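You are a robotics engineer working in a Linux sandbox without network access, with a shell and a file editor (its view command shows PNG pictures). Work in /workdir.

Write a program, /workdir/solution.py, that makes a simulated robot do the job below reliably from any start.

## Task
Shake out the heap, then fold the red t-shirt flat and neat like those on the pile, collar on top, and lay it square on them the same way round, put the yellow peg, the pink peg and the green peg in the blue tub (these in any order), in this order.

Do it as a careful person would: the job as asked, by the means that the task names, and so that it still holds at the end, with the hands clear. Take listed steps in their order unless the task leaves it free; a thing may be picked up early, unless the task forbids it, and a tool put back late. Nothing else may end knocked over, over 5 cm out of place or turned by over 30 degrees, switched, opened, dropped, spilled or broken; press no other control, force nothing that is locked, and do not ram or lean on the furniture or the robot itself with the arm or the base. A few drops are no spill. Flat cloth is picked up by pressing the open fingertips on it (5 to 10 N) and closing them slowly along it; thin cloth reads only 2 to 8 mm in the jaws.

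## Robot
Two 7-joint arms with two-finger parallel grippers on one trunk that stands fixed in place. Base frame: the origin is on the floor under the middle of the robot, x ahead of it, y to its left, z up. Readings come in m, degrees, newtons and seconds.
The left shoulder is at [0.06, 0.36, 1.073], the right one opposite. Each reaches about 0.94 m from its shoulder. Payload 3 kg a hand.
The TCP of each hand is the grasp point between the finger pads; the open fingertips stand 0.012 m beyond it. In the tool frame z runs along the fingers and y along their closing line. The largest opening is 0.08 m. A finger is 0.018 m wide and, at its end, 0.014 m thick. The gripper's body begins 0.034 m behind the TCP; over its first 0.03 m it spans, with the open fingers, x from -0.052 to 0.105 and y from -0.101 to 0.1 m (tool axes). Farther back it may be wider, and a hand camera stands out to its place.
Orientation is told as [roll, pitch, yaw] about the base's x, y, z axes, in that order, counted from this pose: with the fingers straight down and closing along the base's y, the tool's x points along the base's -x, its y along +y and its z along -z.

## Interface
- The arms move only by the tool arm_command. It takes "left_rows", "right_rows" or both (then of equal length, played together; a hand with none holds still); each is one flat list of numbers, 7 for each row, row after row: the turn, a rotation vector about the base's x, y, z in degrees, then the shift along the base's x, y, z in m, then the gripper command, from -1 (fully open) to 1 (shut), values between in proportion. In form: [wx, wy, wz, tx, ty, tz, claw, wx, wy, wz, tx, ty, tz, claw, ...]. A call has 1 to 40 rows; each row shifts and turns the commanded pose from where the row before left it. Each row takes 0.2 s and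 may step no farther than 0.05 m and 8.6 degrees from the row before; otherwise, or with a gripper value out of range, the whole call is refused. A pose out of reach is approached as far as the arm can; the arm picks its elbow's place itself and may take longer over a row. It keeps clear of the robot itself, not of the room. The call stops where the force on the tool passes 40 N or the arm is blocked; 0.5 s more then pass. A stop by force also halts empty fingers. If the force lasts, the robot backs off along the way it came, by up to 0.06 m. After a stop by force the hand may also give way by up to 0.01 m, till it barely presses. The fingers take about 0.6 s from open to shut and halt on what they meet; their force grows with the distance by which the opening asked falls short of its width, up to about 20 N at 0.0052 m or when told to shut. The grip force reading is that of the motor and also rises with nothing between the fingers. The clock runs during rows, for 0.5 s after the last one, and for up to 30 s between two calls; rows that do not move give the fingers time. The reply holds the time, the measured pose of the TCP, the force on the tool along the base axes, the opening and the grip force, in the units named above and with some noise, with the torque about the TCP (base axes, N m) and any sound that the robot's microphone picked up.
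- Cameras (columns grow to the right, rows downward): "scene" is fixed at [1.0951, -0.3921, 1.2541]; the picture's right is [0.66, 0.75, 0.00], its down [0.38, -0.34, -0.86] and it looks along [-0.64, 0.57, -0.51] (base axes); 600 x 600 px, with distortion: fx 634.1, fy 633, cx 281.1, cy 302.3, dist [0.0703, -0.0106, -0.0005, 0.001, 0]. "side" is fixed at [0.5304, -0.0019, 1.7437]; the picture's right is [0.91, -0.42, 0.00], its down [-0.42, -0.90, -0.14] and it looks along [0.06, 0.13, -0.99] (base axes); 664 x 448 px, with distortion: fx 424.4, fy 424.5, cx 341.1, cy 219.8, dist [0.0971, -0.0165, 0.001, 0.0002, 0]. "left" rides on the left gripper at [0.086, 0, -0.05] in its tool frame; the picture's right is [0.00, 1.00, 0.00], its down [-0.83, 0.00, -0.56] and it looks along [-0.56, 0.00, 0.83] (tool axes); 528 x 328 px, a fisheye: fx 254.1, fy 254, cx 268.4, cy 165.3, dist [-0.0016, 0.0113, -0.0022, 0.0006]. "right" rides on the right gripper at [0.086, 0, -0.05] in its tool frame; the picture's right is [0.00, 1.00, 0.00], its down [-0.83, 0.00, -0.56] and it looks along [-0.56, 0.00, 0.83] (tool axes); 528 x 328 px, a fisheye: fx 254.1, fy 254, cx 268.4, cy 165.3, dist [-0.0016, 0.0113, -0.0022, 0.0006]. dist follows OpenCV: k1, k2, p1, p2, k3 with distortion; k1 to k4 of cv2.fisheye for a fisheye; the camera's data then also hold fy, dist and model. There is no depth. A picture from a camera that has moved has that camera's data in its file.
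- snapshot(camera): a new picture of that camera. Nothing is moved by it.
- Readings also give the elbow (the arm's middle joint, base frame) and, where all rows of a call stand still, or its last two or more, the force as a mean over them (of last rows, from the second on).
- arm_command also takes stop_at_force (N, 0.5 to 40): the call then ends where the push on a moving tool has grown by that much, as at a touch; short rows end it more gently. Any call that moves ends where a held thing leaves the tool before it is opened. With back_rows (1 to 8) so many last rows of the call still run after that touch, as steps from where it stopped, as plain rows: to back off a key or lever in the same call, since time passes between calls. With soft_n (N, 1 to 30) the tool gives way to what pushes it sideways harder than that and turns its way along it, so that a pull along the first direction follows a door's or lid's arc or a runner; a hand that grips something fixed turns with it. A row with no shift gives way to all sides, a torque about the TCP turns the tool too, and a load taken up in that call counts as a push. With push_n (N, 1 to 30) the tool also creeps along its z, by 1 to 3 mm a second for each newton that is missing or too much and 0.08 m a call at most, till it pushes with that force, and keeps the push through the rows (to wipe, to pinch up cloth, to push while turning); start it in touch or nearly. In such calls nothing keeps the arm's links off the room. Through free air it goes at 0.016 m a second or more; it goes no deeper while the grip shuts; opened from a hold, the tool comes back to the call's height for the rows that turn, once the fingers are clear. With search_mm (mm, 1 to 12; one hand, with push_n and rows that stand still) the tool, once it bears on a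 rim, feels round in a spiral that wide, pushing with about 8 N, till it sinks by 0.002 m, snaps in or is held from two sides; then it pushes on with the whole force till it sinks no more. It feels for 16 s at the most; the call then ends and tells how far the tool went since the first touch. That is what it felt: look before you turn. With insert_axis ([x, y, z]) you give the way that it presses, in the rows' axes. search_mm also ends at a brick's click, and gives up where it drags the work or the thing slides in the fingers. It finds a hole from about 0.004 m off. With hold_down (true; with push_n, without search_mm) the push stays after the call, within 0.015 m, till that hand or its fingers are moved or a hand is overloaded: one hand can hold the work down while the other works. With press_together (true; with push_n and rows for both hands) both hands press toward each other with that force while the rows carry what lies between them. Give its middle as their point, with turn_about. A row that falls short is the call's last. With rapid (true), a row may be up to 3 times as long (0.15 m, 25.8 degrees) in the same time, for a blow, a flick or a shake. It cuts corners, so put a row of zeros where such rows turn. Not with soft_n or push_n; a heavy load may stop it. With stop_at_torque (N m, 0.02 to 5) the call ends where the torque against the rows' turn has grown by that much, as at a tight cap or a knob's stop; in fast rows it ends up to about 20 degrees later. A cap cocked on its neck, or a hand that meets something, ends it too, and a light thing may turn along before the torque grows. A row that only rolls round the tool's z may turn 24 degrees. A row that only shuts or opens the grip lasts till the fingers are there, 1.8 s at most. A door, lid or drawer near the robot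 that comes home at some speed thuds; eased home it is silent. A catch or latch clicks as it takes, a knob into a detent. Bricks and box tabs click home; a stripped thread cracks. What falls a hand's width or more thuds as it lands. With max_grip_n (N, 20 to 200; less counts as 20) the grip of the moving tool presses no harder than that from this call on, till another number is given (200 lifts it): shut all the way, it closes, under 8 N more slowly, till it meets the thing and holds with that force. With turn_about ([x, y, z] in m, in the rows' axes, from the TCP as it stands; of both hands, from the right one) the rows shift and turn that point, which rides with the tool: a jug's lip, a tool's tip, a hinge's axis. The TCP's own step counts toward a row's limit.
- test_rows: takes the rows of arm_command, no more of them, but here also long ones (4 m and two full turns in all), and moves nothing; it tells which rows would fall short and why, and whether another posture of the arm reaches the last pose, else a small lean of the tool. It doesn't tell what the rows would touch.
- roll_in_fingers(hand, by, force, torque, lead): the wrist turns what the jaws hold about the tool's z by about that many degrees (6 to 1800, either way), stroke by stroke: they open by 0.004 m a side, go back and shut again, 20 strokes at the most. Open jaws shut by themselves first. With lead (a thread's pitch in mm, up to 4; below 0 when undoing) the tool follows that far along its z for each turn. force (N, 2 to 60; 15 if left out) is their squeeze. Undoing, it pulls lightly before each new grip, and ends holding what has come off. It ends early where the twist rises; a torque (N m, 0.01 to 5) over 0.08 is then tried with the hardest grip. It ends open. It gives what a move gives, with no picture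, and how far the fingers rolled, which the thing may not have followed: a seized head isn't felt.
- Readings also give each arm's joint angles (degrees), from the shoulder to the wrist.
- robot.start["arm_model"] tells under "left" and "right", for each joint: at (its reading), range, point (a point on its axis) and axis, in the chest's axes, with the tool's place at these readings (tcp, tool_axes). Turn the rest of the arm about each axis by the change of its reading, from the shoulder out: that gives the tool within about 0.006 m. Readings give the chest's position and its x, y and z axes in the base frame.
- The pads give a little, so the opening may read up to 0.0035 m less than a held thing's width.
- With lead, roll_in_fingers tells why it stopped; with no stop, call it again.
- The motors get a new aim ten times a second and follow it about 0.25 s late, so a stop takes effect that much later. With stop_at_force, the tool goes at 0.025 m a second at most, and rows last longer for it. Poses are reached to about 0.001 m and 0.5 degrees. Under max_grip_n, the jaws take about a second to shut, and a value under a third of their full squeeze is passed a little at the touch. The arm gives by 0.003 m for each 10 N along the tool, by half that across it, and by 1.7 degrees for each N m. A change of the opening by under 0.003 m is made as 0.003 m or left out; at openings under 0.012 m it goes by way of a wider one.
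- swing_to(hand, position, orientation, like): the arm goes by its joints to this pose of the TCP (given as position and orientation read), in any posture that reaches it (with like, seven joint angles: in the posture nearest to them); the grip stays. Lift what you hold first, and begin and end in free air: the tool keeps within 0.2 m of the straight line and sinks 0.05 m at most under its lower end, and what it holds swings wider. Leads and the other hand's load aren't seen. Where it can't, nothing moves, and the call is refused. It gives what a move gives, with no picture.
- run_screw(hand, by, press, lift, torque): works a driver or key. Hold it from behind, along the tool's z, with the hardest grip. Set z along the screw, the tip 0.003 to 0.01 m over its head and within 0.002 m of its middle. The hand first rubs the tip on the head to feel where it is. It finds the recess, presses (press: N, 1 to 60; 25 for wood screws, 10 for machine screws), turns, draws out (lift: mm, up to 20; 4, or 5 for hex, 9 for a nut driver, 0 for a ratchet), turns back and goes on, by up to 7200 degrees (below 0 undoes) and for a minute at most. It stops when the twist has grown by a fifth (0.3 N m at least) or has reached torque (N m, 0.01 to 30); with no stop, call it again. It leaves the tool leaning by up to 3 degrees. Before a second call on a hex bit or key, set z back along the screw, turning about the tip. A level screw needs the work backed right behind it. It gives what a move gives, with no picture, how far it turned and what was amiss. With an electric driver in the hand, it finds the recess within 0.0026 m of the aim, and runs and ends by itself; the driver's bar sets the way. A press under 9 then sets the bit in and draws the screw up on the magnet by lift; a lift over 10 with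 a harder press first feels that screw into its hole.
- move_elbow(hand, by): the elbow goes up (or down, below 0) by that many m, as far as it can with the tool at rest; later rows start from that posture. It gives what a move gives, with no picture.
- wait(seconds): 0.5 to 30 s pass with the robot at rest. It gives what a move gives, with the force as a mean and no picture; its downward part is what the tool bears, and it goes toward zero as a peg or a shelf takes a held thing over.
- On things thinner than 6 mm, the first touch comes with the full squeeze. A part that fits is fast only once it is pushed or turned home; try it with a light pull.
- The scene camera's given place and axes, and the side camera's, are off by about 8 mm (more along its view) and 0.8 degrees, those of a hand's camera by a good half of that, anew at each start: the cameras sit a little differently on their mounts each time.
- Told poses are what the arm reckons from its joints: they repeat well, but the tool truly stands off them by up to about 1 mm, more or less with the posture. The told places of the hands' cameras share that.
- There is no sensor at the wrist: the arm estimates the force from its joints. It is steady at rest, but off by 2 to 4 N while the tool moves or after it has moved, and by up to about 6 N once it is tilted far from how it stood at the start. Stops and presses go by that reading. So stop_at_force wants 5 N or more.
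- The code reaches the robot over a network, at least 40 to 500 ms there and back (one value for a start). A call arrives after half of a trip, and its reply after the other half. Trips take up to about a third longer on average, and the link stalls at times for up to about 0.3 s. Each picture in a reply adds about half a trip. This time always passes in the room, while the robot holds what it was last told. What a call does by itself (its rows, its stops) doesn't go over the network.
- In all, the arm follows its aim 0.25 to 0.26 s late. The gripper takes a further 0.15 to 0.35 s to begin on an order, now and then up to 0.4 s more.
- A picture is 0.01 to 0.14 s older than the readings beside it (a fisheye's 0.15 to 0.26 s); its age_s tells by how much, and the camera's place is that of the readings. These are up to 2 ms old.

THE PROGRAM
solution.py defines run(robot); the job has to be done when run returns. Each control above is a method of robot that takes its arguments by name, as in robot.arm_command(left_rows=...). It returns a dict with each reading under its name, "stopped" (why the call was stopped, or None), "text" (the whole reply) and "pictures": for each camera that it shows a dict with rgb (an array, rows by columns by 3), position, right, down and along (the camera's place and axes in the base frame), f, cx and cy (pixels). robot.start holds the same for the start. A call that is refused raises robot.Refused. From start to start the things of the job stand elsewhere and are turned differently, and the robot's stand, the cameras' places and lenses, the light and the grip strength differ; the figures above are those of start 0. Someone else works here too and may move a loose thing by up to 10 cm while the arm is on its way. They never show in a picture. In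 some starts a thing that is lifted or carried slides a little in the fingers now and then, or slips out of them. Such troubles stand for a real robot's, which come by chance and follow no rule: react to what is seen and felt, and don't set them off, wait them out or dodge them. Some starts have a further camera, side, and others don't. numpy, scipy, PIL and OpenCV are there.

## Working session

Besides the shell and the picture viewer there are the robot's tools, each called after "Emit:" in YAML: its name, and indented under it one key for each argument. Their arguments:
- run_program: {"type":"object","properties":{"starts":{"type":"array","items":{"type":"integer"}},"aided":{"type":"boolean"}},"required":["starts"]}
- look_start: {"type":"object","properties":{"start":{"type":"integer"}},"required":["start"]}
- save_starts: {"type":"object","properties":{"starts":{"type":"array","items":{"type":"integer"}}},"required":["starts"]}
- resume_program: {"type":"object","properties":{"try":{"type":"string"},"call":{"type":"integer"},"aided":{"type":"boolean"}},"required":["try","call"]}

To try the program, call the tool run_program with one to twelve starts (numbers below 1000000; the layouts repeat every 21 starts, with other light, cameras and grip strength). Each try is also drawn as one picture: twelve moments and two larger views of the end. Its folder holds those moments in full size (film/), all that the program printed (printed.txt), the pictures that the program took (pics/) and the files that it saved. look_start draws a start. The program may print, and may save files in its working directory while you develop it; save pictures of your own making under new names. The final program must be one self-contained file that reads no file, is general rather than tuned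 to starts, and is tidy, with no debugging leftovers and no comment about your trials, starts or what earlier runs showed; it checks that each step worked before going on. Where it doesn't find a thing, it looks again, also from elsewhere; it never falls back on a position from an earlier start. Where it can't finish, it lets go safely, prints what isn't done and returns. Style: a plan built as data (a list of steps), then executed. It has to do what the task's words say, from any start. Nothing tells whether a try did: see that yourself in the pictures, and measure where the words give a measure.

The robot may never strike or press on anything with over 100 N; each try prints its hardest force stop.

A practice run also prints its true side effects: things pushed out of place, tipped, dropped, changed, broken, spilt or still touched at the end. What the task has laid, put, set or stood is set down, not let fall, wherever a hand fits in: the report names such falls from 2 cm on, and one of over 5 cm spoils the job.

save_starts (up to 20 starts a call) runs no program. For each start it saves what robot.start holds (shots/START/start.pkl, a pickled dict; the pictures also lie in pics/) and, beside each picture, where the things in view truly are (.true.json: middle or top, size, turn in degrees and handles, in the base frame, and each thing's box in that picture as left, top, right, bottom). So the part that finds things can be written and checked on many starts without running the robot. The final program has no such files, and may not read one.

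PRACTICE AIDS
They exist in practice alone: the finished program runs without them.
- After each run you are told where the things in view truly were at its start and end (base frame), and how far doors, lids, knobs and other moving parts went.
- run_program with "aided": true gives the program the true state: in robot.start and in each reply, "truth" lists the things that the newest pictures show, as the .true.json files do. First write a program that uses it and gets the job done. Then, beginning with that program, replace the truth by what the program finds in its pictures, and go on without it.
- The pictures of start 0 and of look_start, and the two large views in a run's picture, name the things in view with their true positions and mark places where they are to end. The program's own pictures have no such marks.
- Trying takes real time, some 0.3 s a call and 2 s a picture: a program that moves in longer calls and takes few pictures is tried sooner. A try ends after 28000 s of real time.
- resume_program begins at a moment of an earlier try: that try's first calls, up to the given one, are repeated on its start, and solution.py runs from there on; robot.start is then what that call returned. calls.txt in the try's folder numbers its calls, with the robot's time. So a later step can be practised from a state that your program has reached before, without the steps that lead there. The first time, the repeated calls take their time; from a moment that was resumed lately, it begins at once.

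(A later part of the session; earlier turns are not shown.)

```bash
cd /workdir && cat src/c_view.py src/d_pattern.py
```

```text
# -------------------------------------------------------------------- vision

CELL = 0.002
MAP_X = np.arange(0.30, 1.20, CELL)
MAP_Y = np.arange(-0.80, 0.80, CELL)
MAP_XY = np.stack(np.meshgrid(MAP_X, MAP_Y, indexing="ij"), axis=-1)
# Colours as (hue from, hue to, least strength) in the plane of log(R/G), log(B/G),
# counted from the table's own colour.
COLOURS = {"red": (-23, 11, 0.30), "pink": (12, 55, 0.35), "yellow": (-100, -58, 0.45),
           "green": (-165, -112, 0.18), "blue": (100, 160, 0.35)}


def cell_of(xy):
    """Column and row of a place in a map."""
    return ((np.asarray(xy)[..., :2] - (MAP_X[0], MAP_Y[0])) / CELL)[..., ::-1]


def place_of(cell):
    return np.asarray(cell)[..., ::-1] * CELL + (MAP_X[0], MAP_Y[0])


def sample(grid, xy):
    cell = cell_of(xy)
    return ndimage.map_coordinates(grid.astype(np.float32, copy=False), [cell[..., 1], cell[..., 0]],
                                   order=1, mode="nearest")


def disc(radius):
    size = 2 * int(round(radius / CELL)) + 1
    return cv2.getStructuringElement(cv2.MORPH_ELLIPSE, (size, size))


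def opened(mask, radius):
    return cv2.morphologyEx(mask.astype(np.uint8), cv2.MORPH_OPEN, disc(radius)) > 0


def closed(mask, radius):
    return cv2.morphologyEx(mask.astype(np.uint8), cv2.MORPH_CLOSE, disc(radius)) > 0


def grown(mask, radius):
    return cv2.dilate(mask.astype(np.uint8), disc(radius)) > 0


def largest(mask):
    labels, count = ndimage.label(mask)
    return labels == np.bincount(labels[mask]).argmax() if count else mask


def area(mask):
    return mask.sum() * CELL ** 2


def pieces(mask):
    labels, count = ndimage.label(mask)
    return [labels == k + 1 for k in range(count)]


def middle(mask):
    return MAP_XY[mask].mean(axis=0)


def outline(mask):
    contours, _ = cv2.findContours(mask.astype(np.uint8), cv2.RETR_EXTERNAL, cv2.CHAIN_APPROX_NONE)
    return place_of(max(contours, key=len)[:, 0])


def rectangle(mask, near):
    """Middle, heading (within 45 degrees of near) and size of the least rectangle round a mask."""
    centre, size, angle = cv2.minAreaRect(outline(mask).astype(np.float32) * 1000)
    if abs(wrap(angle - near, period=180)) > 45:
        size, angle = size[::-1], angle + 90
    return np.array(centre) / 1000, wrap(angle, near, 180), np.array(size) / 1000


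def long_axis(mask):
    return heading(np.linalg.eigh(np.cov(MAP_XY[mask].T))[1][:, 1])


def rim_points(at, size):
    """Points all round the rectangles of this size at these places (x, y, heading)."""
    own = np.array([p for k in np.linspace(-0.5, 0.5, 7) for p in ((k, -0.5), (k, 0.5), (-0.5, k), (0.5, k))]) * size
    at = np.asarray(at)[..., None, :]
    return at[..., :2] + own[:, :1] * towards(at[..., 2]) + own[:, 1:] * towards(at[..., 2] + 90)


def polygon(points):
    """The map of the least convex shape round these points."""
    mask = np.zeros(MAP_XY.shape[:2], np.uint8)
    return cv2.fillConvexPoly(mask, cv2.convexHull(np.round(cell_of(points)).astype(np.int32)), 1) > 0


class View:
    """One picture, with its camera in the table's frame and its pixels sorted by colour."""

    def __init__(self, picture, frame, hidden_by=()):
        back = turn(-frame)
        self.picture = picture
        self.position = back @ picture["position"]
        self.axes = back @ np.column_stack([picture[k] for k in ("right", "down", "along")])
        self.fisheye = picture.get("model") == "fisheye"
        self.rgb = cv2.GaussianBlur(picture["rgb"].astype(np.float32), (0, 0), 0.7)
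        log = np.log(self.rgb + 8)
        chroma = log[..., [0, 2]] - log[..., [1]]
        self.clear = self._clear_pixels(hidden_by)
        greyish = self.clear & (np.abs(chroma - (-0.05, -0.04)).max(axis=2) < 0.1) & (self.rgb[..., 1] > 60)
        greenest = greyish & (chroma[..., 0] <= np.percentile(chroma[greyish, 0], 50)) if greyish.any() else greyish
        self.chroma = chroma - (np.median(chroma[greenest], axis=0) if greenest.any() else 0.0)
        self.brightness = self.rgb[..., 0] / min(np.percentile(self.rgb[greenest, 0], 90) if greenest.any() else 255, 225)
        self.hue = np.degrees(np.arctan2(self.chroma[..., 1], self.chroma[..., 0]))
        self.strength = np.linalg.norm(self.chroma, axis=2)

    def _clear_pixels(self, balls):
        """The pixels that show neither a hand camera's own fingers nor the other arm."""
        rows, columns = self.rgb.shape[:2]
        clear = np.ones((rows, columns), np.uint8)
        if self.fisheye:
            v, u = np.mgrid[:rows, :columns]
            across = (u - self.picture["cx"]) / self.picture["f"]
            down = (v - self.picture["cy"]) / self.picture["f"]
            clear[(np.hypot(across, down) > 1.05) | (down > 0.52) | ((down > 0.21) & (np.abs(across) > 0.33))] = 0
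        for *centre, radius in balls:
            ray = np.array(centre) - self.position
            if ray @ self.axes[:, 2] > 0.02 and np.linalg.norm(ray) > radius * 1.2:
                a = unit(np.cross(ray, (0.1, 0.2, 1.0)))
                b = unit(np.cross(ray, a))
                rim = [centre + 1.15 * radius * (a * np.cos(t) + b * np.sin(t)) for t in np.arange(0, 6.28, 0.4)]
                cv2.fillConvexPoly(clear, np.clip(self.pixel(rim), -5000, 5000).astype(np.int32), 0)
        return clear > 0

    def pixel(self, points):
        x, y, z = np.moveaxis((np.asarray(points) - self.position) @ self.axes, -1, 0)
        k = self.picture.get("dist", np.zeros(5))
        if self.fisheye:
            r = np.hypot(x, y) + 1e-9
            t = np.arctan2(r, z)
            scale = t * np.polyval([k[3], k[2], k[1], k[0], 1.0], np.minimum(t, 1.5) ** 2) / r
        else:
            z = np.maximum(z, 1e-3)
            r2 = np.minimum((x * x + y * y) / (z * z), 2.0)
            scale = (1 + k[0] * r2 + k[1] * r2 * r2) / z
        return np.stack([self.picture["cx"] + self.picture["f"] * x * scale,
                         self.picture["cy"] + self.picture.get("fy", self.picture["f"]) * y * scale], axis=-1)

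    def colour(self, name):
        low, high, least = COLOURS[name]
        return (self.hue > low) & (self.hue < high) & (self.strength > least) & self.clear

    def redness(self, low, high):
        """The pixels that are redder than the table by so much: pale things, too, stand out by this."""
        red = cv2.GaussianBlur(self.chroma[..., 0], (0, 0), 1.5)
        return (red > low) & (red < high) & self.clear

    def from_above(self, z, *images):
        """The images as maps of the level z."""
        uv = self.pixel(np.dstack([MAP_XY, np.full(MAP_XY.shape[:2], z)])).astype(np.float32)
        maps = [cv2.remap(image.astype(np.float32), uv, None, cv2.INTER_LINEAR) for image in images]
        return [m > 0.5 if image.dtype == bool else m for m, image in zip(maps, images)]


def common_part(views, z, pixels):
    """The map of what some view shows as pixels(view) at the level z, and no view shows otherwise."""
    some, denied = np.zeros((2, *MAP_XY.shape[:2]), bool)
    for view in views:
        shown, clear = view.from_above(z, pixels(view), view.clear)
        some |= shown
        denied |= clear & ~shown
    return some & ~denied


def footprint(views, low, high, pixels):
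    """The map of a thing with upright sides between two levels."""
    return common_part(views, low, pixels) & common_part(views, high, pixels)


def near_edge(views, z):
    """Heading and distance of the straight line that has the table beyond it and none before it."""
    off, on = (sum(view.from_above(z, view.redness(*limits))[0].astype(np.float32) for view in views)
               for limits in ((0.05, 9.0), (-0.05, 0.05)))
    distances, along = np.arange(0.3, 0.8, CELL), np.arange(-0.6, 0.6, 0.01)

    def best(angle):
        xy = distances[:, None, None] * towards(angle) + along[:, None] * towards(angle + 90)
        before, beyond = (sample(np.pad(grid[1:-1, 1:-1], 1), xy) for grid in (off, on))
        score = sum((np.roll(before, k, axis=0) * np.roll(beyond, -k, axis=0)).sum(axis=1) for k in (1, 2, 3, 5))
        return score[5:-5].max(), angle, distances[5 + score[5:-5].argmax()]

    rough = max(best(angle) for angle in range(-60, 61, 2))[1]
    score, angle, distance = max(best(rough + more) for more in np.arange(-1.5, 1.6, 0.25))
    if score < 60:
        raise Trouble("the table's edge is not to be seen")
    return angle, distance


def pale_pixels(view):
    """What is white or beige, and so redder or much brighter than the table."""
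    pale = view.redness(0.055, 0.25) | (view.brightness > 1.12) & view.clear
    return ndimage.binary_opening(pale & ~ndimage.binary_dilation(view.strength > 0.3, iterations=5))


def shirt_pixels(view):
    """The red cloth with its print."""
    red = ndimage.binary_opening(view.colour("red"))
    warm = (view.hue > -100) & (view.hue < 0) & (view.strength > 0.6) & view.clear
    return ndimage.binary_fill_holes(ndimage.binary_propagation(red, mask=red | warm))


def shirt_map(views, z):
    return largest(opened(common_part(views, z, shirt_pixels), 0.004))


# ------------------------------------------------------------ shirt's pattern

LENGTH, HALF_WIDTH = 0.42, 0.156
# The corners of one half of the flat shirt: (down from the collar, out from the middle).
CUFF, HEM = (0.111, 0.251), (LENGTH, HALF_WIDTH)
CORNERS = ((0.016, 0.025), (0.0, 0.05), (0.043, 0.145), CUFF, (0.189, 0.203), (0.184, 0.163), HEM)
# Stretches of that outline: (down from, down to, out from, out to).
PARTS = {"shoulder": (0.0, 0.05, -0.07, 0.15), "sleeve": (0.0, 0.2, 0.04, 0.26), "hem": (0.31, LENGTH, 0.02, 0.17)}


def pattern_outline(step=0.012):
    """Points round the flat shirt, and the outward normal at each."""
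    half = np.array(CORNERS)
    corners = np.vstack([half, half[::-1] * (1, -1)])
    points, normals = [], []
    for a, b in zip(corners, np.roll(corners, -1, axis=0)):
        count = max(2, int(round(np.linalg.norm(b - a) / step)))
        points += [a + (b - a) * (k + 0.5) / count for k in range(count)]
        normals += [unit((a[1] - b[1], b[0] - a[0]))] * count
    return np.array(points), np.array(normals)


PATTERN, PATTERN_NORMALS = pattern_outline()


def signed_distance(mask):
    inside, outside = (cv2.distanceTransform(m.astype(np.uint8), cv2.DIST_L2, 5) for m in (mask, ~mask))
    return (outside - inside) * CELL


class Lie:
    """The pattern with its collar at origin and its hem to the heading down, laid over the cloth's outline."""

    def __init__(self, distance, origin, down):
        self.distance, self.origin, self.down = distance, np.asarray(origin), down

    @classmethod
    def of(cls, mask, about=0, within=180):
        """The lie, with down near a heading, in which most of the two outlines agree."""
        distance, whole = signed_distance(mask), np.ones(len(PATTERN), bool)
        lies = [cls(distance, *guess).fitted(whole) for guess in cls.guesses(mask, range(about - within, about + within, 4))]
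        return max(lies, key=lambda lie: lie.agreement(whole))

    @staticmethod
    def guesses(mask, headings, count=6, bin_size=0.006):
        """The origins and headings for which most pairs of outline points vote."""
        edge = outline(mask)[::2]
        facing = heading(np.roll(edge, -2, axis=0) - np.roll(edge, 2, axis=0))
        facing += 90 if sample(mask, edge + 0.005 * towards(facing + 90)).mean() < 0.5 else -90
        found = []
        for down in headings:
            i, k = np.nonzero(np.abs(wrap(facing[:, None] - heading(PATTERN_NORMALS) - down)) < 14)
            cells = np.round((edge[i] - PATTERN[k] @ turn(down)[:2, :2].T) / bin_size).astype(int)
            low = cells.min(axis=0)
            votes = np.zeros(np.ptp(cells, axis=0) + 1, np.float32)
            np.add.at(votes, tuple((cells - low).T), 1)
            votes = cv2.blur(votes, (3, 3))
            found.append((votes.max(), (np.unravel_index(votes.argmax(), votes.shape) + low) * bin_size, down))
        guesses = []
        for _, origin, down in sorted(found, key=lambda f: -f[0]):
            if all(abs(wrap(down - other)) > 10 for _, other in guesses):
                guesses.append((origin, down))
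        return guesses[:count]

    def place(self, down, out):
        return self.origin + np.stack([down, out], axis=-1) @ turn(self.down)[:2, :2].T

    def agreement(self, chosen, tolerance=0.008):
        """The share of the chosen points of the pattern that lie on the cloth's outline."""
        inner, outer = (sample(self.distance, self.place(*(PATTERN[chosen] + step * PATTERN_NORMALS[chosen]).T))
                        for step in (-0.005, 0.005))
        return np.mean(np.exp(-((inner + outer) / 2 / tolerance) ** 2) * np.clip((outer - inner) / 0.008, 0, 1))

    def fitted(self, chosen, shift=(0.0, 0.0)):
        """The lie near this one in which the chosen points agree best; the search begins so far off."""
        pivot = PATTERN[chosen].mean(axis=0)
        there = self.place(*pivot)

        def moved(by):
            return Lie(self.distance, there + by[:2] - turn(self.down + by[2])[:2, :2] @ pivot, self.down + by[2])

        simplex = np.append(shift, 0.0) + np.vstack([np.zeros(3), np.diag([0.01, 0.01, 4.0])])
        return moved(optimize.minimize(lambda by: 60 * by[:2] @ by[:2] - moved(by).agreement(chosen), simplex[0],
                                       method="Nelder-Mead", options={"initial_simplex": simplex, "maxfev": 100}).x)

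    def part(self, name, side):
        """The lie of one part of the shirt on this side of its middle, or None if that part is not smooth."""
        top, bottom, inner, outer = PARTS[name]
        down, out = PATTERN[:, 0], PATTERN[:, 1] * side
        chosen = (down > top - 1e-6) & (down < bottom + 1e-6) & (out > inner) & (out < outer)
        lie = max((self.fitted(chosen, shift) for shift in ((0, 0), (0.025, 0), (-0.025, 0), (0, 0.025), (0, -0.025))),
                  key=lambda lie: lie.agreement(chosen))
        note('  PART', name, side, round(lie.agreement(chosen), 2), lie.origin, round(lie.down), 'of', self.origin, round(self.down))  #dev
        return lie if lie.agreement(chosen) > 0.68 and abs(lie.down - self.down) < 20 else None
```

```bash
cd /workdir && cat src/e_station.py src/h_pegs.py
```

```text
# ------------------------------------------------------------------- station

EDGE_ROUNDING = 0.007            # the flat top begins this far behind the edge that is seen
USUAL_TABLE_TOP = 0.74           # good enough to look by, until the top has been felt
BASKET_HEIGHT, TUB_HEIGHT, PILE_HEIGHT, STACK_HEIGHT = 0.09, 0.05, 0.042, 0.075
TUB_SIZE, PILE_SIZE = np.array([0.14, 0.12]), np.array([0.229, 0.189])


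class Station:
    """The robot at its table: what it has seen there, and how it keeps clear of it."""

    def __init__(self, robot):
        self.robot, self.arms = robot, Arms(robot)
        self.top = USUAL_TABLE_TOP
        self.edge = None
        self.lane = None             # right and left bound of the free stretch round the heap
        self.things = {}             # name: (map, height)
        self.heights = np.zeros(MAP_XY.shape[:2], np.float32)
        self.views = []              # those of the last look,
        self.shirt = None            # and the map of the shirt in them
        self.holds = {}              # hand: its yaw when the cloth that it holds runs along y to the other hand
        self.pile = self.home = None  # where the pile is, and where it belongs
        self.under_shirt = None      # the pile's place less the shirt's, once that lies on it

    @property
    def mid(self):
        return float(np.mean(self.lane))

    # -- looking

    def view(self, camera):
        picture = self.robot.snapshot(camera=camera)["pictures"][camera]
        in_the_way = [self.arms.balls(h, self.arms.pose(h)) for h in HANDS if h != camera]
        return View(picture, self.arms.frame, np.vstack(in_the_way))

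    def lookout(self, hand):
        return self.arms.leaning(hand, (self.edge + 0.16, self.mid + 0.2 * SIDE[hand]), self.top + 0.43, -90 * SIDE[hand])

    def aside(self, hand):
        return pose((self.edge + 0.03, self.mid + 0.36 * SIDE[hand]), self.top + 0.38, -60 * SIDE[hand])

    def look(self, hands=HANDS):
        """Look at the lane from its sides."""
        self.arms.move({h: self.lookout(h) for h in hands}, speed=0.24, gaps=dict.fromkeys(hands, FULL_GAP), rest=1)
        self.views = [self.view(h) for h in hands]
        self.shirt = shirt_map(self.views, self.top + 0.006)
        dump('look', self, self.shirt)  #dev

    def look_over(self, hand, xy, yaw, height=0.36):
        """Look down on a place with one hand."""
        p = self.arms.leaning(hand, np.asarray(xy) - 0.3 * height * towards(yaw), self.top + height, yaw)
        self.arms.move({hand: p}, rest=1)
        self.views = [self.view(hand)]
        dump('over', self)  #dev
        return self.views

    # -- keeping clear

    def chart(self, name, mask, height):
        self.things[name] = mask, height
        self.heights = self.heights_without(None)

    def unchart(self, name):
        self.things.pop(name, None)
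        self.heights = self.heights_without(None)

    def heights_without(self, left_out):
        return np.max([grown(m, 0.012) * np.float32(h) for name, (m, h) in self.things.items() if name != left_out], axis=0)

    def free(self, xy):
        """Whether these places are on the bare table."""
        return (sample(self.heights, xy) == 0) & (np.asarray(xy)[..., 0] > self.edge + 0.012)

    def clears(self, p, heights=None):
        """Whether the hand's body is above the table and the things on it at these poses."""
        under = p[..., None, :3] + UNDERSIDE @ np.swapaxes(tool_axes(p), -1, -2)
        return (under[..., 2] > self.top + sample(self.heights if heights is None else heights, under) + 0.004).all(axis=-1)

    def leaves_room(self, hand, p, room=0.01):
        return self.arms.room_between({hand: p, OTHER[hand]: self.arms.pose(OTHER[hand])}) > room

    def grasp_poses(self, hand, xy, z, axis, slack, most_roll):
        """Poses, best first with their costs, that close across the axis give or take slack degrees."""
        off, flip, pitch, roll = np.array(list(itertools.product(
            range(-slack, slack + 1, 15), (0, 180), (0, -10, 10, -18, 18, -24), range(-most_roll, most_roll + 1, 4)))).T
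        yaw = self.arms.unwound(hand, xy, axis + off + flip)
        poses = pose(np.broadcast_to(xy, (len(yaw), 2)), z, yaw, towards(yaw) * pitch[:, None] + towards(yaw + 90) * roll[:, None])
        costs = abs(off) / 45 + abs(pitch) / 20 + (roll / 5) ** 2 + abs(yaw + 60 * SIDE[hand]) / 120
        best = {}
        for i in sorted(np.flatnonzero(self.arms.reaches(hand, poses) & self.clears(poses)), key=costs.__getitem__):
            best.setdefault(yaw[i], (costs[i], poses[i]))
        return list(best.values())

    # -- survey

    def find_table(self):
        arms = self.arms
        arms.frame = 0.0
        arms.move({h: pose((0.42, 0.22 * SIDE[h]), self.top + 0.46, 0.0) for h in HANDS},
                  gaps=dict.fromkeys(HANDS, FULL_GAP), rest=1)
        self.views = [self.view(h) for h in HANDS]
        dump('first', self)  #dev
        arms.frame, edge = near_edge(self.views, self.top)
        self.edge = edge + EDGE_ROUNDING
        heap = shirt_map([View(view.picture, arms.frame) for view in self.views], self.top + 0.02)
        if area(heap) < 0.005:
            heap = shirt_map([self.view("scene")], self.top + 0.03)
        if area(heap) < 0.005:
            raise Trouble("the red t-shirt is not to be seen")
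        self.lane = middle(heap)[1] + np.array([-0.3, 0.3])
        note('TABLE', arms.frame, self.edge, self.lane)  #dev

    def find_lane(self):
        """Chart what stands to either side of the shirt, as the hand above that side sees its top."""
        self.arms.move({h: pose((self.edge + 0.03, self.mid + 0.27 * SIDE[h]), self.top + 0.44, 0.0) for h in HANDS},
                       gaps=dict.fromkeys(HANDS, FULL_GAP), rest=1)
        self.views = [self.view(h) for h in HANDS]
        self.shirt = shirt_map(self.views, self.top + 0.006)
        if area(self.shirt) < 0.005:
            raise Trouble("the red t-shirt is not to be seen")
        self.chart_sides(*self.views)
        dump('lane', self, self.shirt)  #dev
        note('LANE', self.lane, self.lane[1] - self.lane[0])  #dev

    def chart_sides(self, left, right):
        on_table = (MAP_XY[..., 0] > self.edge + 0.02) & (MAP_XY[..., 0] < self.edge + 0.5)
        pale = common_part([right], self.top + BASKET_HEIGHT, pale_pixels)
        low = common_part([left], self.top + 0.045, lambda view: view.colour("green") | view.colour("blue"))
        found = {"basket": (ndimage.binary_fill_holes(closed(pale & on_table, 0.03)), BASKET_HEIGHT + 0.008, 0.02),
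                 "low things": (closed(low & on_table, 0.006), TUB_HEIGHT, 0.015)}
        covered = grown(self.shirt, 0.03) & (self.heights > 0)
        self.things = {name: (mask & covered, height) for name, (mask, height) in self.things.items()}
        for name, (mask, height, least) in found.items():
            self.chart(name, opened(mask, least) | self.things.get(name, [False])[0], height)
        taken = MAP_Y[np.any([mask[MAP_X < self.edge + 0.36] for mask, _ in self.things.values()], axis=(0, 1))]
        self.lane = np.array([taken[taken < self.mid].max(initial=self.mid - 0.3),
                              taken[taken > self.mid].min(initial=self.mid + 0.3)])

    def feel_top(self):
        arms = self.arms
        places = MAP_XY[~grown(self.shirt | (self.heights > 0), 0.11) & (MAP_XY[..., 0] > self.edge + 0.03)]
        xy = places[np.linalg.norm(places - (self.edge, self.mid - 0.1), axis=1).argmin()]
        p = arms.leaning("right", xy, self.top + TIP + 0.025, 90.0)
        arms.move({"right": [shifted(p, dz=0.12), p]}, gaps={"right": 0.02})
        if arms.feel("right", shifted(p, dz=-0.06), speed=0.009) < 0.003:
            raise Trouble("the table's top was not felt")
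        self.top = arms.pose("right")[2] - TIP
        note('TOP', self.top)  #dev
        arms.move({"right": shifted(p, dz=0.12)})


def survey(station):
    station.find_table()
    station.find_lane()
    station.feel_top()


# ---------------------------------------------------------------------- pegs

# Where each peg goes: how far along the tub from its middle, and how much higher than it lay on the table.
PEGS = {"yellow": (0.02, 0.008), "pink": (-0.02, 0.008), "green": (0.0, 0.024)}
PEG_HEIGHT = 0.018
PEG_GAP = 0.04                   # the jaws' opening on the way down to a peg


def nearest_hand(station, xy):
    return min(HANDS, key=lambda h: np.linalg.norm(xy - station.arms.shoulder(h)[:2]))


def tub_in(station, views):
    """Middle and heading of the tub's long side, or None; charts it."""
    blue = footprint(views, station.top + 0.002, station.top + TUB_HEIGHT,
                     lambda view: ndimage.binary_fill_holes(view.colour("blue")))
    mask = largest(opened(blue, 0.025))
    if not 0.75 < area(mask) / TUB_SIZE.prod() < 1.25:
        return None
    centre, angle, size = rectangle(mask, 0.0)
    note('TUB', centre, angle, size, truth('blue tub', station))  #dev
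    station.chart("tub", mask, TUB_HEIGHT)
    return centre, angle if size[0] > size[1] else angle + 90


def peg_in(station, views, colour):
    """The map of this peg, or None."""
    z = station.top + 0.6 * PEG_HEIGHT
    cloth = grown(opened(common_part(views, z, lambda view: shirt_pixels(view) | view.colour("green")), 0.022), 0.025)
    mask = common_part(views, z, lambda view: view.colour(colour)) & (MAP_XY[..., 0] > station.edge - 0.03)
    found = [m for m in pieces(grown(mask, 0.004)) if 0.0008 < area(m) < 0.006 and cloth[m].mean() < 0.6]
    return max((m for m in found if 0.04 < rectangle(m, 0.0)[2].max() < 0.13), key=area, default=None)


def look_for(station, hand, finder, what, near, yaw=None, height=0.33):
    """Look at a place, then from other sides of it, till the finder gives something."""
    for *shift, higher in ((0, 0, 0), (0, 0.12, 0.1), (0, -0.15, 0.1), (0.1, 0, 0.1)):
        found = finder(station.look_over(hand, np.add(near, shift), -90 * SIDE[hand] if yaw is None else yaw, height + higher))
        if found is not None:
            return found
    raise Trouble(f"the {what} is not to be seen")


def peg_grasp(station, hand, peg, others):
    """The pose that takes a peg across its middle, or as near to that as its neighbours allow."""
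    centre, axis, _ = rectangle(peg, long_axis(peg))
    room = signed_distance(others | (station.heights > 0) & ~grown(peg, 0.004))
    options = []
    for along in (0.0, -0.01, 0.01, -0.02, 0.02, -0.028, 0.028):
        xy = centre + along * towards(axis)
        fingers = xy + np.outer((-1, 1), towards(axis + 90)) * (PEG_GAP / 2 + 0.007)
        crowding = max(0.0, 0.016 - sample(room, fingers).min())
        options += [(cost + 30 * abs(along) + 200 * crowding, p)
                    for cost, p in station.grasp_poses(hand, xy, station.top + TIP + 0.005, axis, 15, 12)]
    if not options:
        raise Trouble("no hand fits round the peg")
    return min(options, key=lambda option: option[0])[1]


def pick_peg(station, hand, colour, peg):
    """Take the peg, aiming again from close above it; returns the pose and how far off its middle that is."""
    arms, top = station.arms, station.top
    others = [peg_in(station, station.views, c) for c in PEGS if c != colour]
    crowd = np.any([np.zeros_like(peg), *(m for m in others if m is not None)], axis=0)
    p = peg_grasp(station, hand, peg, crowd)
    for _ in range(3):
        arms.move({hand: at_height(p, top + 0.14)}, rest=1)
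        station.views = [station.view(hand)]
        dump('hover', station)  #dev
        peg = peg_in(station, station.views, colour)
        if peg is None:
            raise Trouble("it has gone from where it lay")
        aimed, p = p, peg_grasp(station, hand, peg, crowd)
        if np.linalg.norm(p[:2] - aimed[:2]) < 0.015:
            break
    arms.move({hand: [at_height(p, top + 0.11), shifted(p, dz=0.025)]}, gaps={hand: PEG_GAP}, speed=0.12)
    if arms.feel(hand, p) > 0.006:
        raise Trouble("the fingers met something on the way down")
    arms.jaws({hand: 0.0})
    if arms.opening(hand) < 0.006:
        raise Trouble("the fingers closed on nothing")
    return p, (p[:2] - rectangle(peg, 0.0)[0]) @ towards(p[3])


def lower_peg(station, hand, grasp, off_middle, tub, spot):
    """Set the held peg down across the tub, so far along it and above its floor as spot says."""
    arms, top, (centre, angle) = station.arms, station.top, tub
    yaw = arms.unwound(hand, centre, wrap(angle + 90, -70 * SIDE[hand], 180))
    p = pose(centre + spot[0] * towards(angle) + off_middle * towards(yaw), grasp[2] + spot[1], yaw,
             turn(yaw - grasp[3])[:2, :2] @ grasp[4:])
    while not station.clears(p):
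        p[2] += 0.002
    way = [at_height(grasp, top + 0.09), at_height(p, top + 0.09), at_height(p, top + 0.073)]
    arms.move({hand: way}, speed=0.12)
    if arms.opening(hand) < 0.006:
        raise Trouble("it slipped out of the fingers")
    if arms.feel(hand, p) > 0.028:
        arms.move({hand: [way[1], way[0], shifted(grasp, dz=0.004)]}, speed=0.1)
        raise Trouble("it met the tub's rim")
    arms.jaws({hand: arms.opening(hand) + 0.009})


def shows_in_tub(station, tub, colour):
    inside = (np.abs((MAP_XY - tub[0]) @ turn(tub[1])[:2, :2]) < TUB_SIZE / 2 - 0.004).all(axis=-1)
    return area(inside & common_part(station.views, station.top + 0.025, lambda view: view.colour(colour))) > 0.0001


def put_peg(station, colour):
    arms = station.arms
    tub = np.array([station.edge + 0.12, station.lane[1] + 0.08]), 0.0
    hand = nearest_hand(station, tub[0])
    arms.move({OTHER[hand]: station.aside(OTHER[hand]), hand: at_height(arms.pose(hand), station.top + 0.33)},
              gaps={hand: FULL_GAP})
    for _ in range(7):
        tub = look_for(station, hand, lambda views: tub_in(station, views), "tub", tub[0] + (0.0, 0.05))
        peg = peg_in(station, station.views, colour)
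        if shows_in_tub(station, tub, colour) and (peg is None or np.linalg.norm(middle(peg) - tub[0]) < 0.05):
            return
        if peg is None:
            peg = look_for(station, hand, lambda views: peg_in(station, views, colour), colour + " peg", tub[0] + (0.0, 0.15))
        note('PEG', colour, rectangle(peg, long_axis(peg)), truth(colour + ' peg', station))  #dev
        if np.linalg.norm(middle(peg) - tub[0]) < 0.045:
            return
        try:
            lower_peg(station, hand, *pick_peg(station, hand, colour, peg), tub, PEGS[colour])
        except Trouble as trouble:
            print(f"The {colour} peg needs another go: {trouble}")
            arms.jaws({hand: min(arms.opening(hand) + 0.012, PEG_GAP)})
        arms.move({hand: at_height(arms.pose(hand), station.top + 0.12)})
        arms.gap[hand] = FULL_GAP
    raise Trouble(f"the {colour} peg is not in the tub")
```

```bash
cd /workdir && cat src/f_cloth.py
```

```text
# -------------------------------------------------------------- holding cloth

LEAST_CLOTH = 0.001              # the jaws read more than this while they hold cloth
CLAMP_SPAN = 0.095               # between the hands when both pinch the same fold


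def holds_cloth(station, hand):
    return station.arms.gap[hand] == 0 and station.arms.opening(hand) > LEAST_CLOTH


def check_holds(station, hands):
    for hand in hands:
        if not holds_cloth(station, hand):
            raise Trouble(f"the {hand} hand has no cloth")


def pinch(station, poses, gap, push=7):
    """Press the open fingertips on the cloth and close them along it."""
    arms = station.arms
    arms.move({h: [shifted(p, dz=0.12), shifted(p, dz=0.03), shifted(p, dz=0.012)] for h, p in poses.items()},
              speed=(0.24, 0.2, 0.06), gaps=dict.fromkeys(poses, gap))
    arms.move(poses, speed=0.012, stop_at_force=6)
    if arms.jaws(dict.fromkeys(poses, 0.0), wait_rows=4, push_n=push):
        arms.jaws(dict.fromkeys(poses, 0.0))
    check_holds(station, poses)


def pinch_ends(station, grasps, gap, push=7):
    """Pinch at each hand's pose; the heading beside it is that in which the cloth runs from there."""
    pinch(station, {h: p for h, (p, _) in grasps.items()}, gap, push)
    station.holds.update({h: p[3] + wrap(-inward - 90 * SIDE[h]) for h, (p, inward) in grasps.items()})


def cloth_grasps(station, hand, xy, axis, gap, slack):
    """Costs and poses, best first, that pinch across the axis with both fingertips on the bare table's cloth."""
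    return [(cost, p) for cost, p in station.grasp_poses(hand, xy, station.top + TIP, axis, slack, 8)
            if station.free(xy + np.outer((-1, 1), towards(p[3] + 90)) * gap / 2).all()]


def take(station, hand, score, gap=0.06, inward=None):
    """Pinch the shirt at the end that scores highest of those that the hand can get at."""
    usable = largest(station.shirt & station.free(MAP_XY))
    ends = outline(usable) if usable.any() else []
    while len(ends):
        end = ends[score(ends).argmax()]
        into = heading(middle(usable & (np.linalg.norm(MAP_XY - end, axis=2) < 0.05)) - end)
        runs = into if inward is None else inward
        for _, p in cloth_grasps(station, hand, end + 0.022 * towards(into), runs, gap, 90):
            if station.leaves_room(hand, p):
                note('TAKE', hand, p, runs, end)  #dev
                return pinch_ends(station, {hand: (p, runs)}, gap)
        ends = ends[np.linalg.norm(ends - end, axis=1) > 0.02]
    raise Trouble(f"the {hand} hand can't get at the shirt")


def nearness(place):
    return lambda ends: -np.linalg.norm(ends - place, axis=1)


def release(station, hands):
    arms = station.arms
    arms.jaws({h: max(arms.gap[h], 0.04) for h in hands})
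    arms.move({h: shifted(arms.pose(h), dz=0.1 * (arms.pose(h)[2] < station.top + 0.25)) for h in hands}, speed=0.15)


def holding(station, hand, xy, height, facing=0.0):
    """The pose in which a hand holds its end of the cloth over this place, clear of what stands there."""
    arms = station.arms
    yaw = arms.yaw_within_range(hand, xy, station.holds[hand] + facing)
    height = max(height, sample(station.heights, [xy])[0] + 0.03)
    for rise, tilt in itertools.product((0.0, 0.015, 0.03, 0.06), (0, 10, 20, 30)):
        p = arms.leaning(hand, xy, station.top + height + rise, yaw,
                         least=np.clip(50 * (height - 0.2), 0, 25), besides=-tilt * towards(yaw))
        if station.clears(p):
            break
    return p


def abreast(station, centre, width, height, facing=0.0):
    """Both hands with the cloth between them, on a line at right angles to the heading facing."""
    return {h: holding(station, h, centre + towards(facing + 90 * SIDE[h]) * width / 2, height, facing) for h in HANDS}


def astride(station, centre, facing, height, roll=0.0, most_lean=70.0):
    """Both hands close together on one fold, splayed so that the arms have room; None if they can't be."""
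    arms, options = station.arms, {h: [] for h in HANDS}
    for hand, splay in itertools.product(HANDS, range(4, 27, 2)):
        outward = towards(facing + 90 * SIDE[hand])
        p = arms.leaning(hand, centre + outward * CLAMP_SPAN / 2, station.top + height, facing - 90 * SIDE[hand],
                         least=roll, besides=-outward * splay, out=facing)
        lean = p[4:] @ towards(facing)
        if lean < most_lean + 0.1 and arms.reaches(hand, p) and station.clears(p):
            options[hand].append(((splay - 16) ** 2 / 20 + lean / 2, p))
    best, least = None, np.inf
    for (cost, left), (more, right) in sorted(itertools.product(*options.values()), key=lambda o: o[0][0] + o[1][0]):
        if cost + more < least:
            room = arms.room_between({"left": left, "right": right})
            if room > -0.003 and cost + more + 300 * max(0.008 - room, 0) < least:
                best, least = {"left": left, "right": right}, cost + more + 300 * max(0.008 - room, 0)
    return best


def carry(station, pairs, speed):
    """Move both hands, which hold the cloth, through these pairs of poses."""
    if None in pairs:
        raise Trouble("the hands can't go there together")
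    station.arms.move({h: [pair[h] for pair in pairs] for h in HANDS}, speed=speed)
    check_holds(station, HANDS)


def hang(station, drop, slack):
    """Lift the cloth, which then hangs down by drop, draw it taut and shake it; returns the hands' distance."""
    arms, centre, height = station.arms, np.array([station.edge + 0.12, station.mid]), drop + 0.13
    width = max(np.linalg.norm(arms.pose("left")[:3] - arms.pose("right")[:3]) - 0.02, 0.26)
    carry(station, [{h: shifted(arms.pose(h), dz=0.08) for h in HANDS}, abreast(station, centre, width, height)], 0.2)
    arms.move({h: shifted(arms.pose(h), dy=SIDE[h] * (0.62 - width) / 2) for h in HANDS}, speed=0.025, stop_at_force=5)
    width = arms.pose("left")[1] - arms.pose("right")[1] - slack
    carry(station, [abreast(station, centre, width, height)], 0.1)
    arms.shake(HANDS, strokes=2, depth=0.085)
    note('HANG', width, _spy[0].own())  #dev
    return width


def let_go(station):
    """Lay down whatever the hands hold, and lift them clear."""
    arms = station.arms
    holders = [h for h in HANDS if holds_cloth(station, h)]
    for hand in set(HANDS) - set(holders):
        with contextlib.suppress(Trouble):
            release(station, [hand])
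            arms.move({hand: station.aside(hand)})
    if holders:
        way = (station.edge + 0.15, station.mid, station.top + 0.11) - np.mean([arms.pose(h)[:3] for h in holders], axis=0)
        with contextlib.suppress(Trouble):
            if way[2] < 0:
                arms.move({h: [shifted(arms.pose(h), *way[:2]), shifted(arms.pose(h), *way)] for h in holders}, speed=0.15)
        release(station, holders)


# ------------------------------------------------------ shaking out, spreading

SLANT = 8                        # the hands' line is turned so far as they lay the shirt by a cuff


def print_on(station):
    """The map of the print on the shirt's chest, as far as it shows."""
    return common_part(station.views, station.top + 0.01, lambda view: view.colour("yellow")) & station.shirt


def trail(station, hand):
    """Shake the shirt from one hand and draw it out over the table; the other hand takes its far end."""
    arms, other = station.arms, OTHER[hand]

    def over(x, y, height):
        return holding(station, hand, (station.edge + x, station.mid + SIDE[hand] * y), height)

    arms.move({hand: [shifted(arms.pose(hand), dz=0.12), over(0.14, -0.1, 0.62)], other: [station.aside(other)] * 2})
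    check_holds(station, [hand])
    arms.shake([hand])
    arms.move({hand: [over(0.14, -0.13, 0.52), over(0.12, 0.2, 0.18), over(0.11, 0.27, 0.16)]}, speed=0.2)
    check_holds(station, [hand])
    station.look([other])
    take(station, other, lambda ends: -SIDE[hand] * ends[:, 1])


def put_down(station, hand):
    low = holding(station, hand, (station.edge + 0.12, station.mid + SIDE[hand] * 0.17), 0.06)
    if station.leaves_room(hand, low):
        station.arms.move({hand: low})
    release(station, [hand])


def lay_across(station):
    """Lay the shirt down from the two ends held; the right hand lets go and looks."""
    width = hang(station, 0.33, slack=0.03)
    y = station.mid - np.clip(np.ptp(station.lane) / 2 - 0.045 - (width - 0.06) / 2, -0.05, 0.02)
    carry(station, [abreast(station, np.array([station.edge + x, y]), width - less, height, SLANT) for x, height, less in
                    ((0.02, 0.32, 0.0), (0.08, 0.24, 0.0), (0.28, 0.12, 0.02), (0.31, 0.08, 0.06))], 0.16)
    release(station, ["right"])
    station.look(["right"])


def open_hem(station):
    """The lie of the hem's left corner, if the shirt lies open from its cuffs and the left hand has one; or None."""
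    if area(station.shirt) < 0.07 or not holds_cloth(station, "left"):
        return None
    lie = Lie.of(station.shirt, 180 + SLANT, 32)
    return lie.part("hem", 1) and lie.part("hem", -1)


def shake_out(station):
    """Hang the shirt from one far end after another, till it hangs open from both cuffs."""
    clear_lane(station)
    centre = middle(station.shirt)
    station.arms.move({"left": station.aside("left")})
    take(station, "right", lambda ends: -nearness(centre)(ends) - 2 * np.maximum(ends[:, 0] - station.edge - 0.26, 0))
    trail(station, "right")
    put_down(station, "right")
    trail(station, "left")
    for _ in range(6):
        lay_across(station)
        if open_hem(station):
            return
        if area(station.shirt) < 0.01:
            raise Trouble("the shirt is not to be seen")
        # Hung from a cuff and the hem, it lays its other sleeve towards the robot.
        lie = Lie.of(station.shirt, 0, 64)
        side = 1 if lie.down > 0 else -1
        sleeve = lie.part("sleeve", side)
        if sleeve is None:
            take(station, "right", lambda ends: -ends[:, 0])
            release(station, ["left"])
            trail(station, "right")
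        elif side < 0:
            take(station, "right", nearness(sleeve.place(CUFF[0], -CUFF[1])))
        else:
            release(station, ["left"])
            take(station, "left", nearness(sleeve.place(*CUFF)))
            take(station, "right", lambda ends: -ends[:, 1])
    raise Trouble("the shirt does not hang open")


def lay_flat(station, drop, start, end, facing=0.0):
    """Hang the shirt from one side, collar left, and lay it down as the hands go from start to end behind the edge."""
    width = hang(station, drop, slack=0.012)
    onward = np.sign(end - start)
    room = signed_distance(station.heights > 0)

    def roominess(y):
        lie = Lie(None, (station.edge + end - onward * 0.12, y), -90)
        collar, hem = sample(room, lie.place((0.035, LENGTH - 0.018), (-onward * STRIP_WIDTH / 2,) * 2))
        return min(collar, hem - 0.015, sample(room, lie.place(*PATTERN.T)).min() + 0.04, 0.055) + 0.05 * y

    y = max(station.mid + np.arange(0.15, 0.3, 0.005), key=roominess) - (LENGTH - 0.016) + width / 2
    note('LAY', y, width, station.lane)  #dev
    way = [(start, drop + 0.06), *np.linspace((start, drop - 0.01), (end - onward * 0.05, 0.08), 3), (end, 0.03)]
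    carry(station, [abreast(station, np.array([station.edge + x, y]), width, height, facing) for x, height in way], 0.16)
    release(station, HANDS)
    station.look()


def spread(station):
    """Hang the shirt from the cuff and the hem of one side, and lay it across the lane."""
    hem = open_hem(station)
    take(station, "right", nearness(hem.place(LENGTH + 0.03, -HALF_WIDTH - 0.03)), 0.04, hem.down + 190)
    lay_flat(station, 0.44, 0.4, 0.015, SLANT)


def smooth_sides(station):
    """Side, lie of the shoulder and of the hem (or None) for each smooth sleeve, if the collar is to the left."""
    if area(station.shirt) < 0.06:
        return []
    lie = Lie.of(station.shirt, -90, 28)
    sleeves = {side: lie.part("sleeve", side) for side in (1, -1)}
    return [(side, lie.part("shoulder", side) or sleeve, lie.part("hem", side))
            for side, sleeve in sleeves.items() if sleeve and abs(sleeve.down + 90) < 35]


def face_up(station):
    """Hang the shirt from the shoulder and the hem of a smooth side, till it lies ready to fold."""
    for _ in range(2):
        sides = smooth_sides(station)
        if not sides or fold_line(station):
            return
        side, shoulder, hem = max(sides, key=lambda s: s[2] is not None)
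        towards_robot = (area(print_on(station)) > 0.0003) == (side < 0)
        poses = cloth_grasps(station, "left", shoulder.place(0.058, 0.136 * side), shoulder.down, 0.04, 90)
        if not poses:
            raise Trouble("the left hand can't get at the shoulder")
        take(station, "right", nearness((hem or shoulder).place(LENGTH + 0.1, (HALF_WIDTH + 0.1) * side)), 0.04, shoulder.down + 180)
        pinch_ends(station, {"left": (poses[0][1], shoulder.down)}, 0.04)
        lay_flat(station, 0.39, *((0.39, 0.05) if towards_robot else (0.005, 0.345)))


# ------------------------------------------------------------------- folding

PRINT_DOWN = 0.15                # the print's middle, under the collar
STRIP_WIDTH, STRIP_SKEW = 0.174, 25.0
STRIP_SIZE = np.array([0.435, STRIP_WIDTH + 0.004])
TOP_HALF = 0.217                 # from the collar to the fold across the chest
# The hands' way as they lay a packet down: how far beyond its middle, and how high.
PACKET_WAY = ((0.125, 0.255), (0.125, 0.22), (0.015, 0.128), (-0.02, 0.091), (-0.05, 0.06), (-0.065, 0.045), (-0.08, 0.03))


def fold_line(station):
    """A side and the hands' grasps at the ends of its fold line, if it lies smooth with the chest up; or None."""
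    chest = print_on(station)
    for side, shoulder, hem in smooth_sides(station) if area(chest) > 0.002 else ():
        out, grasps = STRIP_WIDTH / 2 * side, {}
        note('FLAT', side, area(chest), middle(chest) - shoulder.place(PRINT_DOWN, 0.0), hem and hem.place(LENGTH, out) - shoulder.place(LENGTH, out))  #dev
        if (hem is None or np.linalg.norm(hem.place(LENGTH, out) - shoulder.place(LENGTH, out)) > 0.06
                or np.linalg.norm(middle(chest) - shoulder.place(PRINT_DOWN, 0.0)) > 0.028):
            continue
        for hand, lie, down, way_in in (("left", shoulder, 0.017, 1), ("right", hem, LENGTH, -1)):
            inward = lie.down + 90 - 90 * way_in
            options = [(cost + 80 * depth, p) for depth in (0.018, 0.028, 0.04)
                       for cost, p in cloth_grasps(station, hand, lie.place(down + way_in * depth, out), inward, 0.045, 15)]
            if options:
                grasps[hand] = min(options, key=lambda option: option[0])[1], inward
        if len(grasps) == 2:
            return side, grasps
    return None


def strip_place(station):
    """The middle of a skewed strip that lies clear of things, and that both hands can pinch across."""
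    room = signed_distance(station.heights > 0)
    places = [np.array([station.edge + x, station.mid + y, 90 - STRIP_SKEW]) for x in (0.17, 0.185) for y in np.arange(-0.05, 0.051, 0.01)]
    for at in sorted(places, key=lambda at: 0.05 * np.hypot(at[0] - station.edge, at[1] - station.mid)
                     - min(sample(room, rim_points(at, STRIP_SIZE)).min(), 0.012)):
        if astride(station, at[:2] + (0.008, 0.0), at[2], TIP + 0.006, most_lean=0):
            return at[:2]
    raise Trouble("there is no place for the folded shirt")


def fold_sides(station):
    """Lift the shirt along one fold line, so that this side falls under, and lay it down over the other."""
    side, grasps = fold_line(station)
    centre, facing = strip_place(station), -STRIP_SKEW
    note('FOLD', side, grasps, centre)  #dev
    pinch_ends(station, grasps, 0.045, push=9)
    width = hang(station, 0.34, slack=0.012)
    onward = towards(facing) * side
    crease, rest = centre - onward * (STRIP_WIDTH / 2 + 0.002), STRIP_WIDTH - 0.007
    way = ((0.18, 0.42), (0.16, 0.34), (0.0, rest + 0.015), (-0.03, rest + 0.01), (0.01, rest - 0.005),
           (rest / 2 - 0.01, rest / 2 + 0.02), (rest - 0.03, 0.045), (rest - 0.01, 0.03))
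    carry(station, [abreast(station, crease + onward * d, width, height, facing) for d, height in way], [0.2] + [0.12] * 7)
    release(station, HANDS)
    station.look()


def folded_shape(station, level, collar_at_print):
    """Middle, heading of the collar and size of the shirt, if it fills a rectangle with the print in its middle line."""
    shirt, chest = shirt_map(station.views, station.top + level), print_on(station)
    if area(chest) < 0.0015 or area(shirt) < 0.02:
        return None
    centre, angle, size = rectangle(shirt, heading(middle(chest) - middle(shirt)) + 180 * (not collar_at_print))
    off_line = (middle(chest) - centre) @ towards(angle + 90)
    note('SHAPE', centre, angle, size, 'fill', area(shirt) / size.prod(), 'print', (middle(chest) - centre) @ towards(angle), off_line, area(chest))  #dev
    return (centre, angle, size) if area(shirt) / size.prod() > 0.85 and abs(off_line) < 0.02 else None


def strip_shape(station):
    shape = folded_shape(station, 0.01, True)
    return shape if shape and (np.abs(shape[2] - STRIP_SIZE) < (0.035, 0.022)).all() else None


def packet_shape(station, level=0.0):
    shape = folded_shape(station, level + 0.018, False)
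    return shape if shape and (np.abs(shape[2] - PILE_SIZE) < 0.025).all() else None


def packet_way(station, centre, facing, level=0.0):
    """The pairs of poses that lay a packet down with its middle here and its collar to the heading facing."""
    return [astride(station, centre + d * towards(facing), facing, level + height) for d, height in PACKET_WAY]


def lift_packet(station, fold, facing, level, gap, roll, goal):
    """Pinch the shirt with both hands across this place, lift it so that it hangs doubled, and bring it to a goal."""
    arms = station.arms
    poses = astride(station, fold, facing, level + TIP + 0.006, roll, most_lean=roll + 2.5)
    if poses is None:
        raise Trouble("both hands can't get at the fold")
    note('ASTRIDE', poses, arms.room_between(poses))  #dev
    arms.move({h: shifted(p, *(0.03 * towards(facing + 90 * SIDE[h]) - (0.04, 0.0)), 0.2) for h, p in poses.items()},
              gaps=dict.fromkeys(HANDS, gap))
    pinch(station, poses, gap, push=11)
    clear = np.array([max(fold[0], station.edge + 0.16), fold[1]])
    turning = [astride(station, clear + (goal[0] - clear) * k ** 2, facing + (goal[1] - facing) * min(1.5 * k, 1), goal[2])
               for k in (0.0, 0.22, 0.44, 0.67)]
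    carry(station, [{h: shifted(p, dz=0.1) for h, p in poses.items()}, *turning], 0.12)
    shot(station, 'hang')  #dev


def lay_packet(station, way):
    carry(station, way, [0.12] + [0.1] * (len(way) - 1))
    release(station, HANDS)


def fold_in_half(station):
    """Lift the strip across its middle, and lay it down at the near right with the collar half on top."""
    centre, collar, size = strip_shape(station)
    first = max(min(station.lane[1] - 0.125, 0.11) - 0.235, station.lane[0] + 0.115)
    for y in np.arange(first, station.mid + 0.01, 0.01):
        place = np.array([station.edge + 0.138, y])
        way = packet_way(station, place, 0.0)
        if None not in way:
            break
    else:
        raise Trouble("there is no room to lay it down")
    note('PACKET PLACE', place)  #dev
    lift_packet(station, centre + towards(collar) * (size[0] / 2 - TOP_HALF), collar, 0.0, 0.07, 0.0, (place + (0.1, 0.0), 0.0, 0.28))
    lay_packet(station, way)
    station.look()
```

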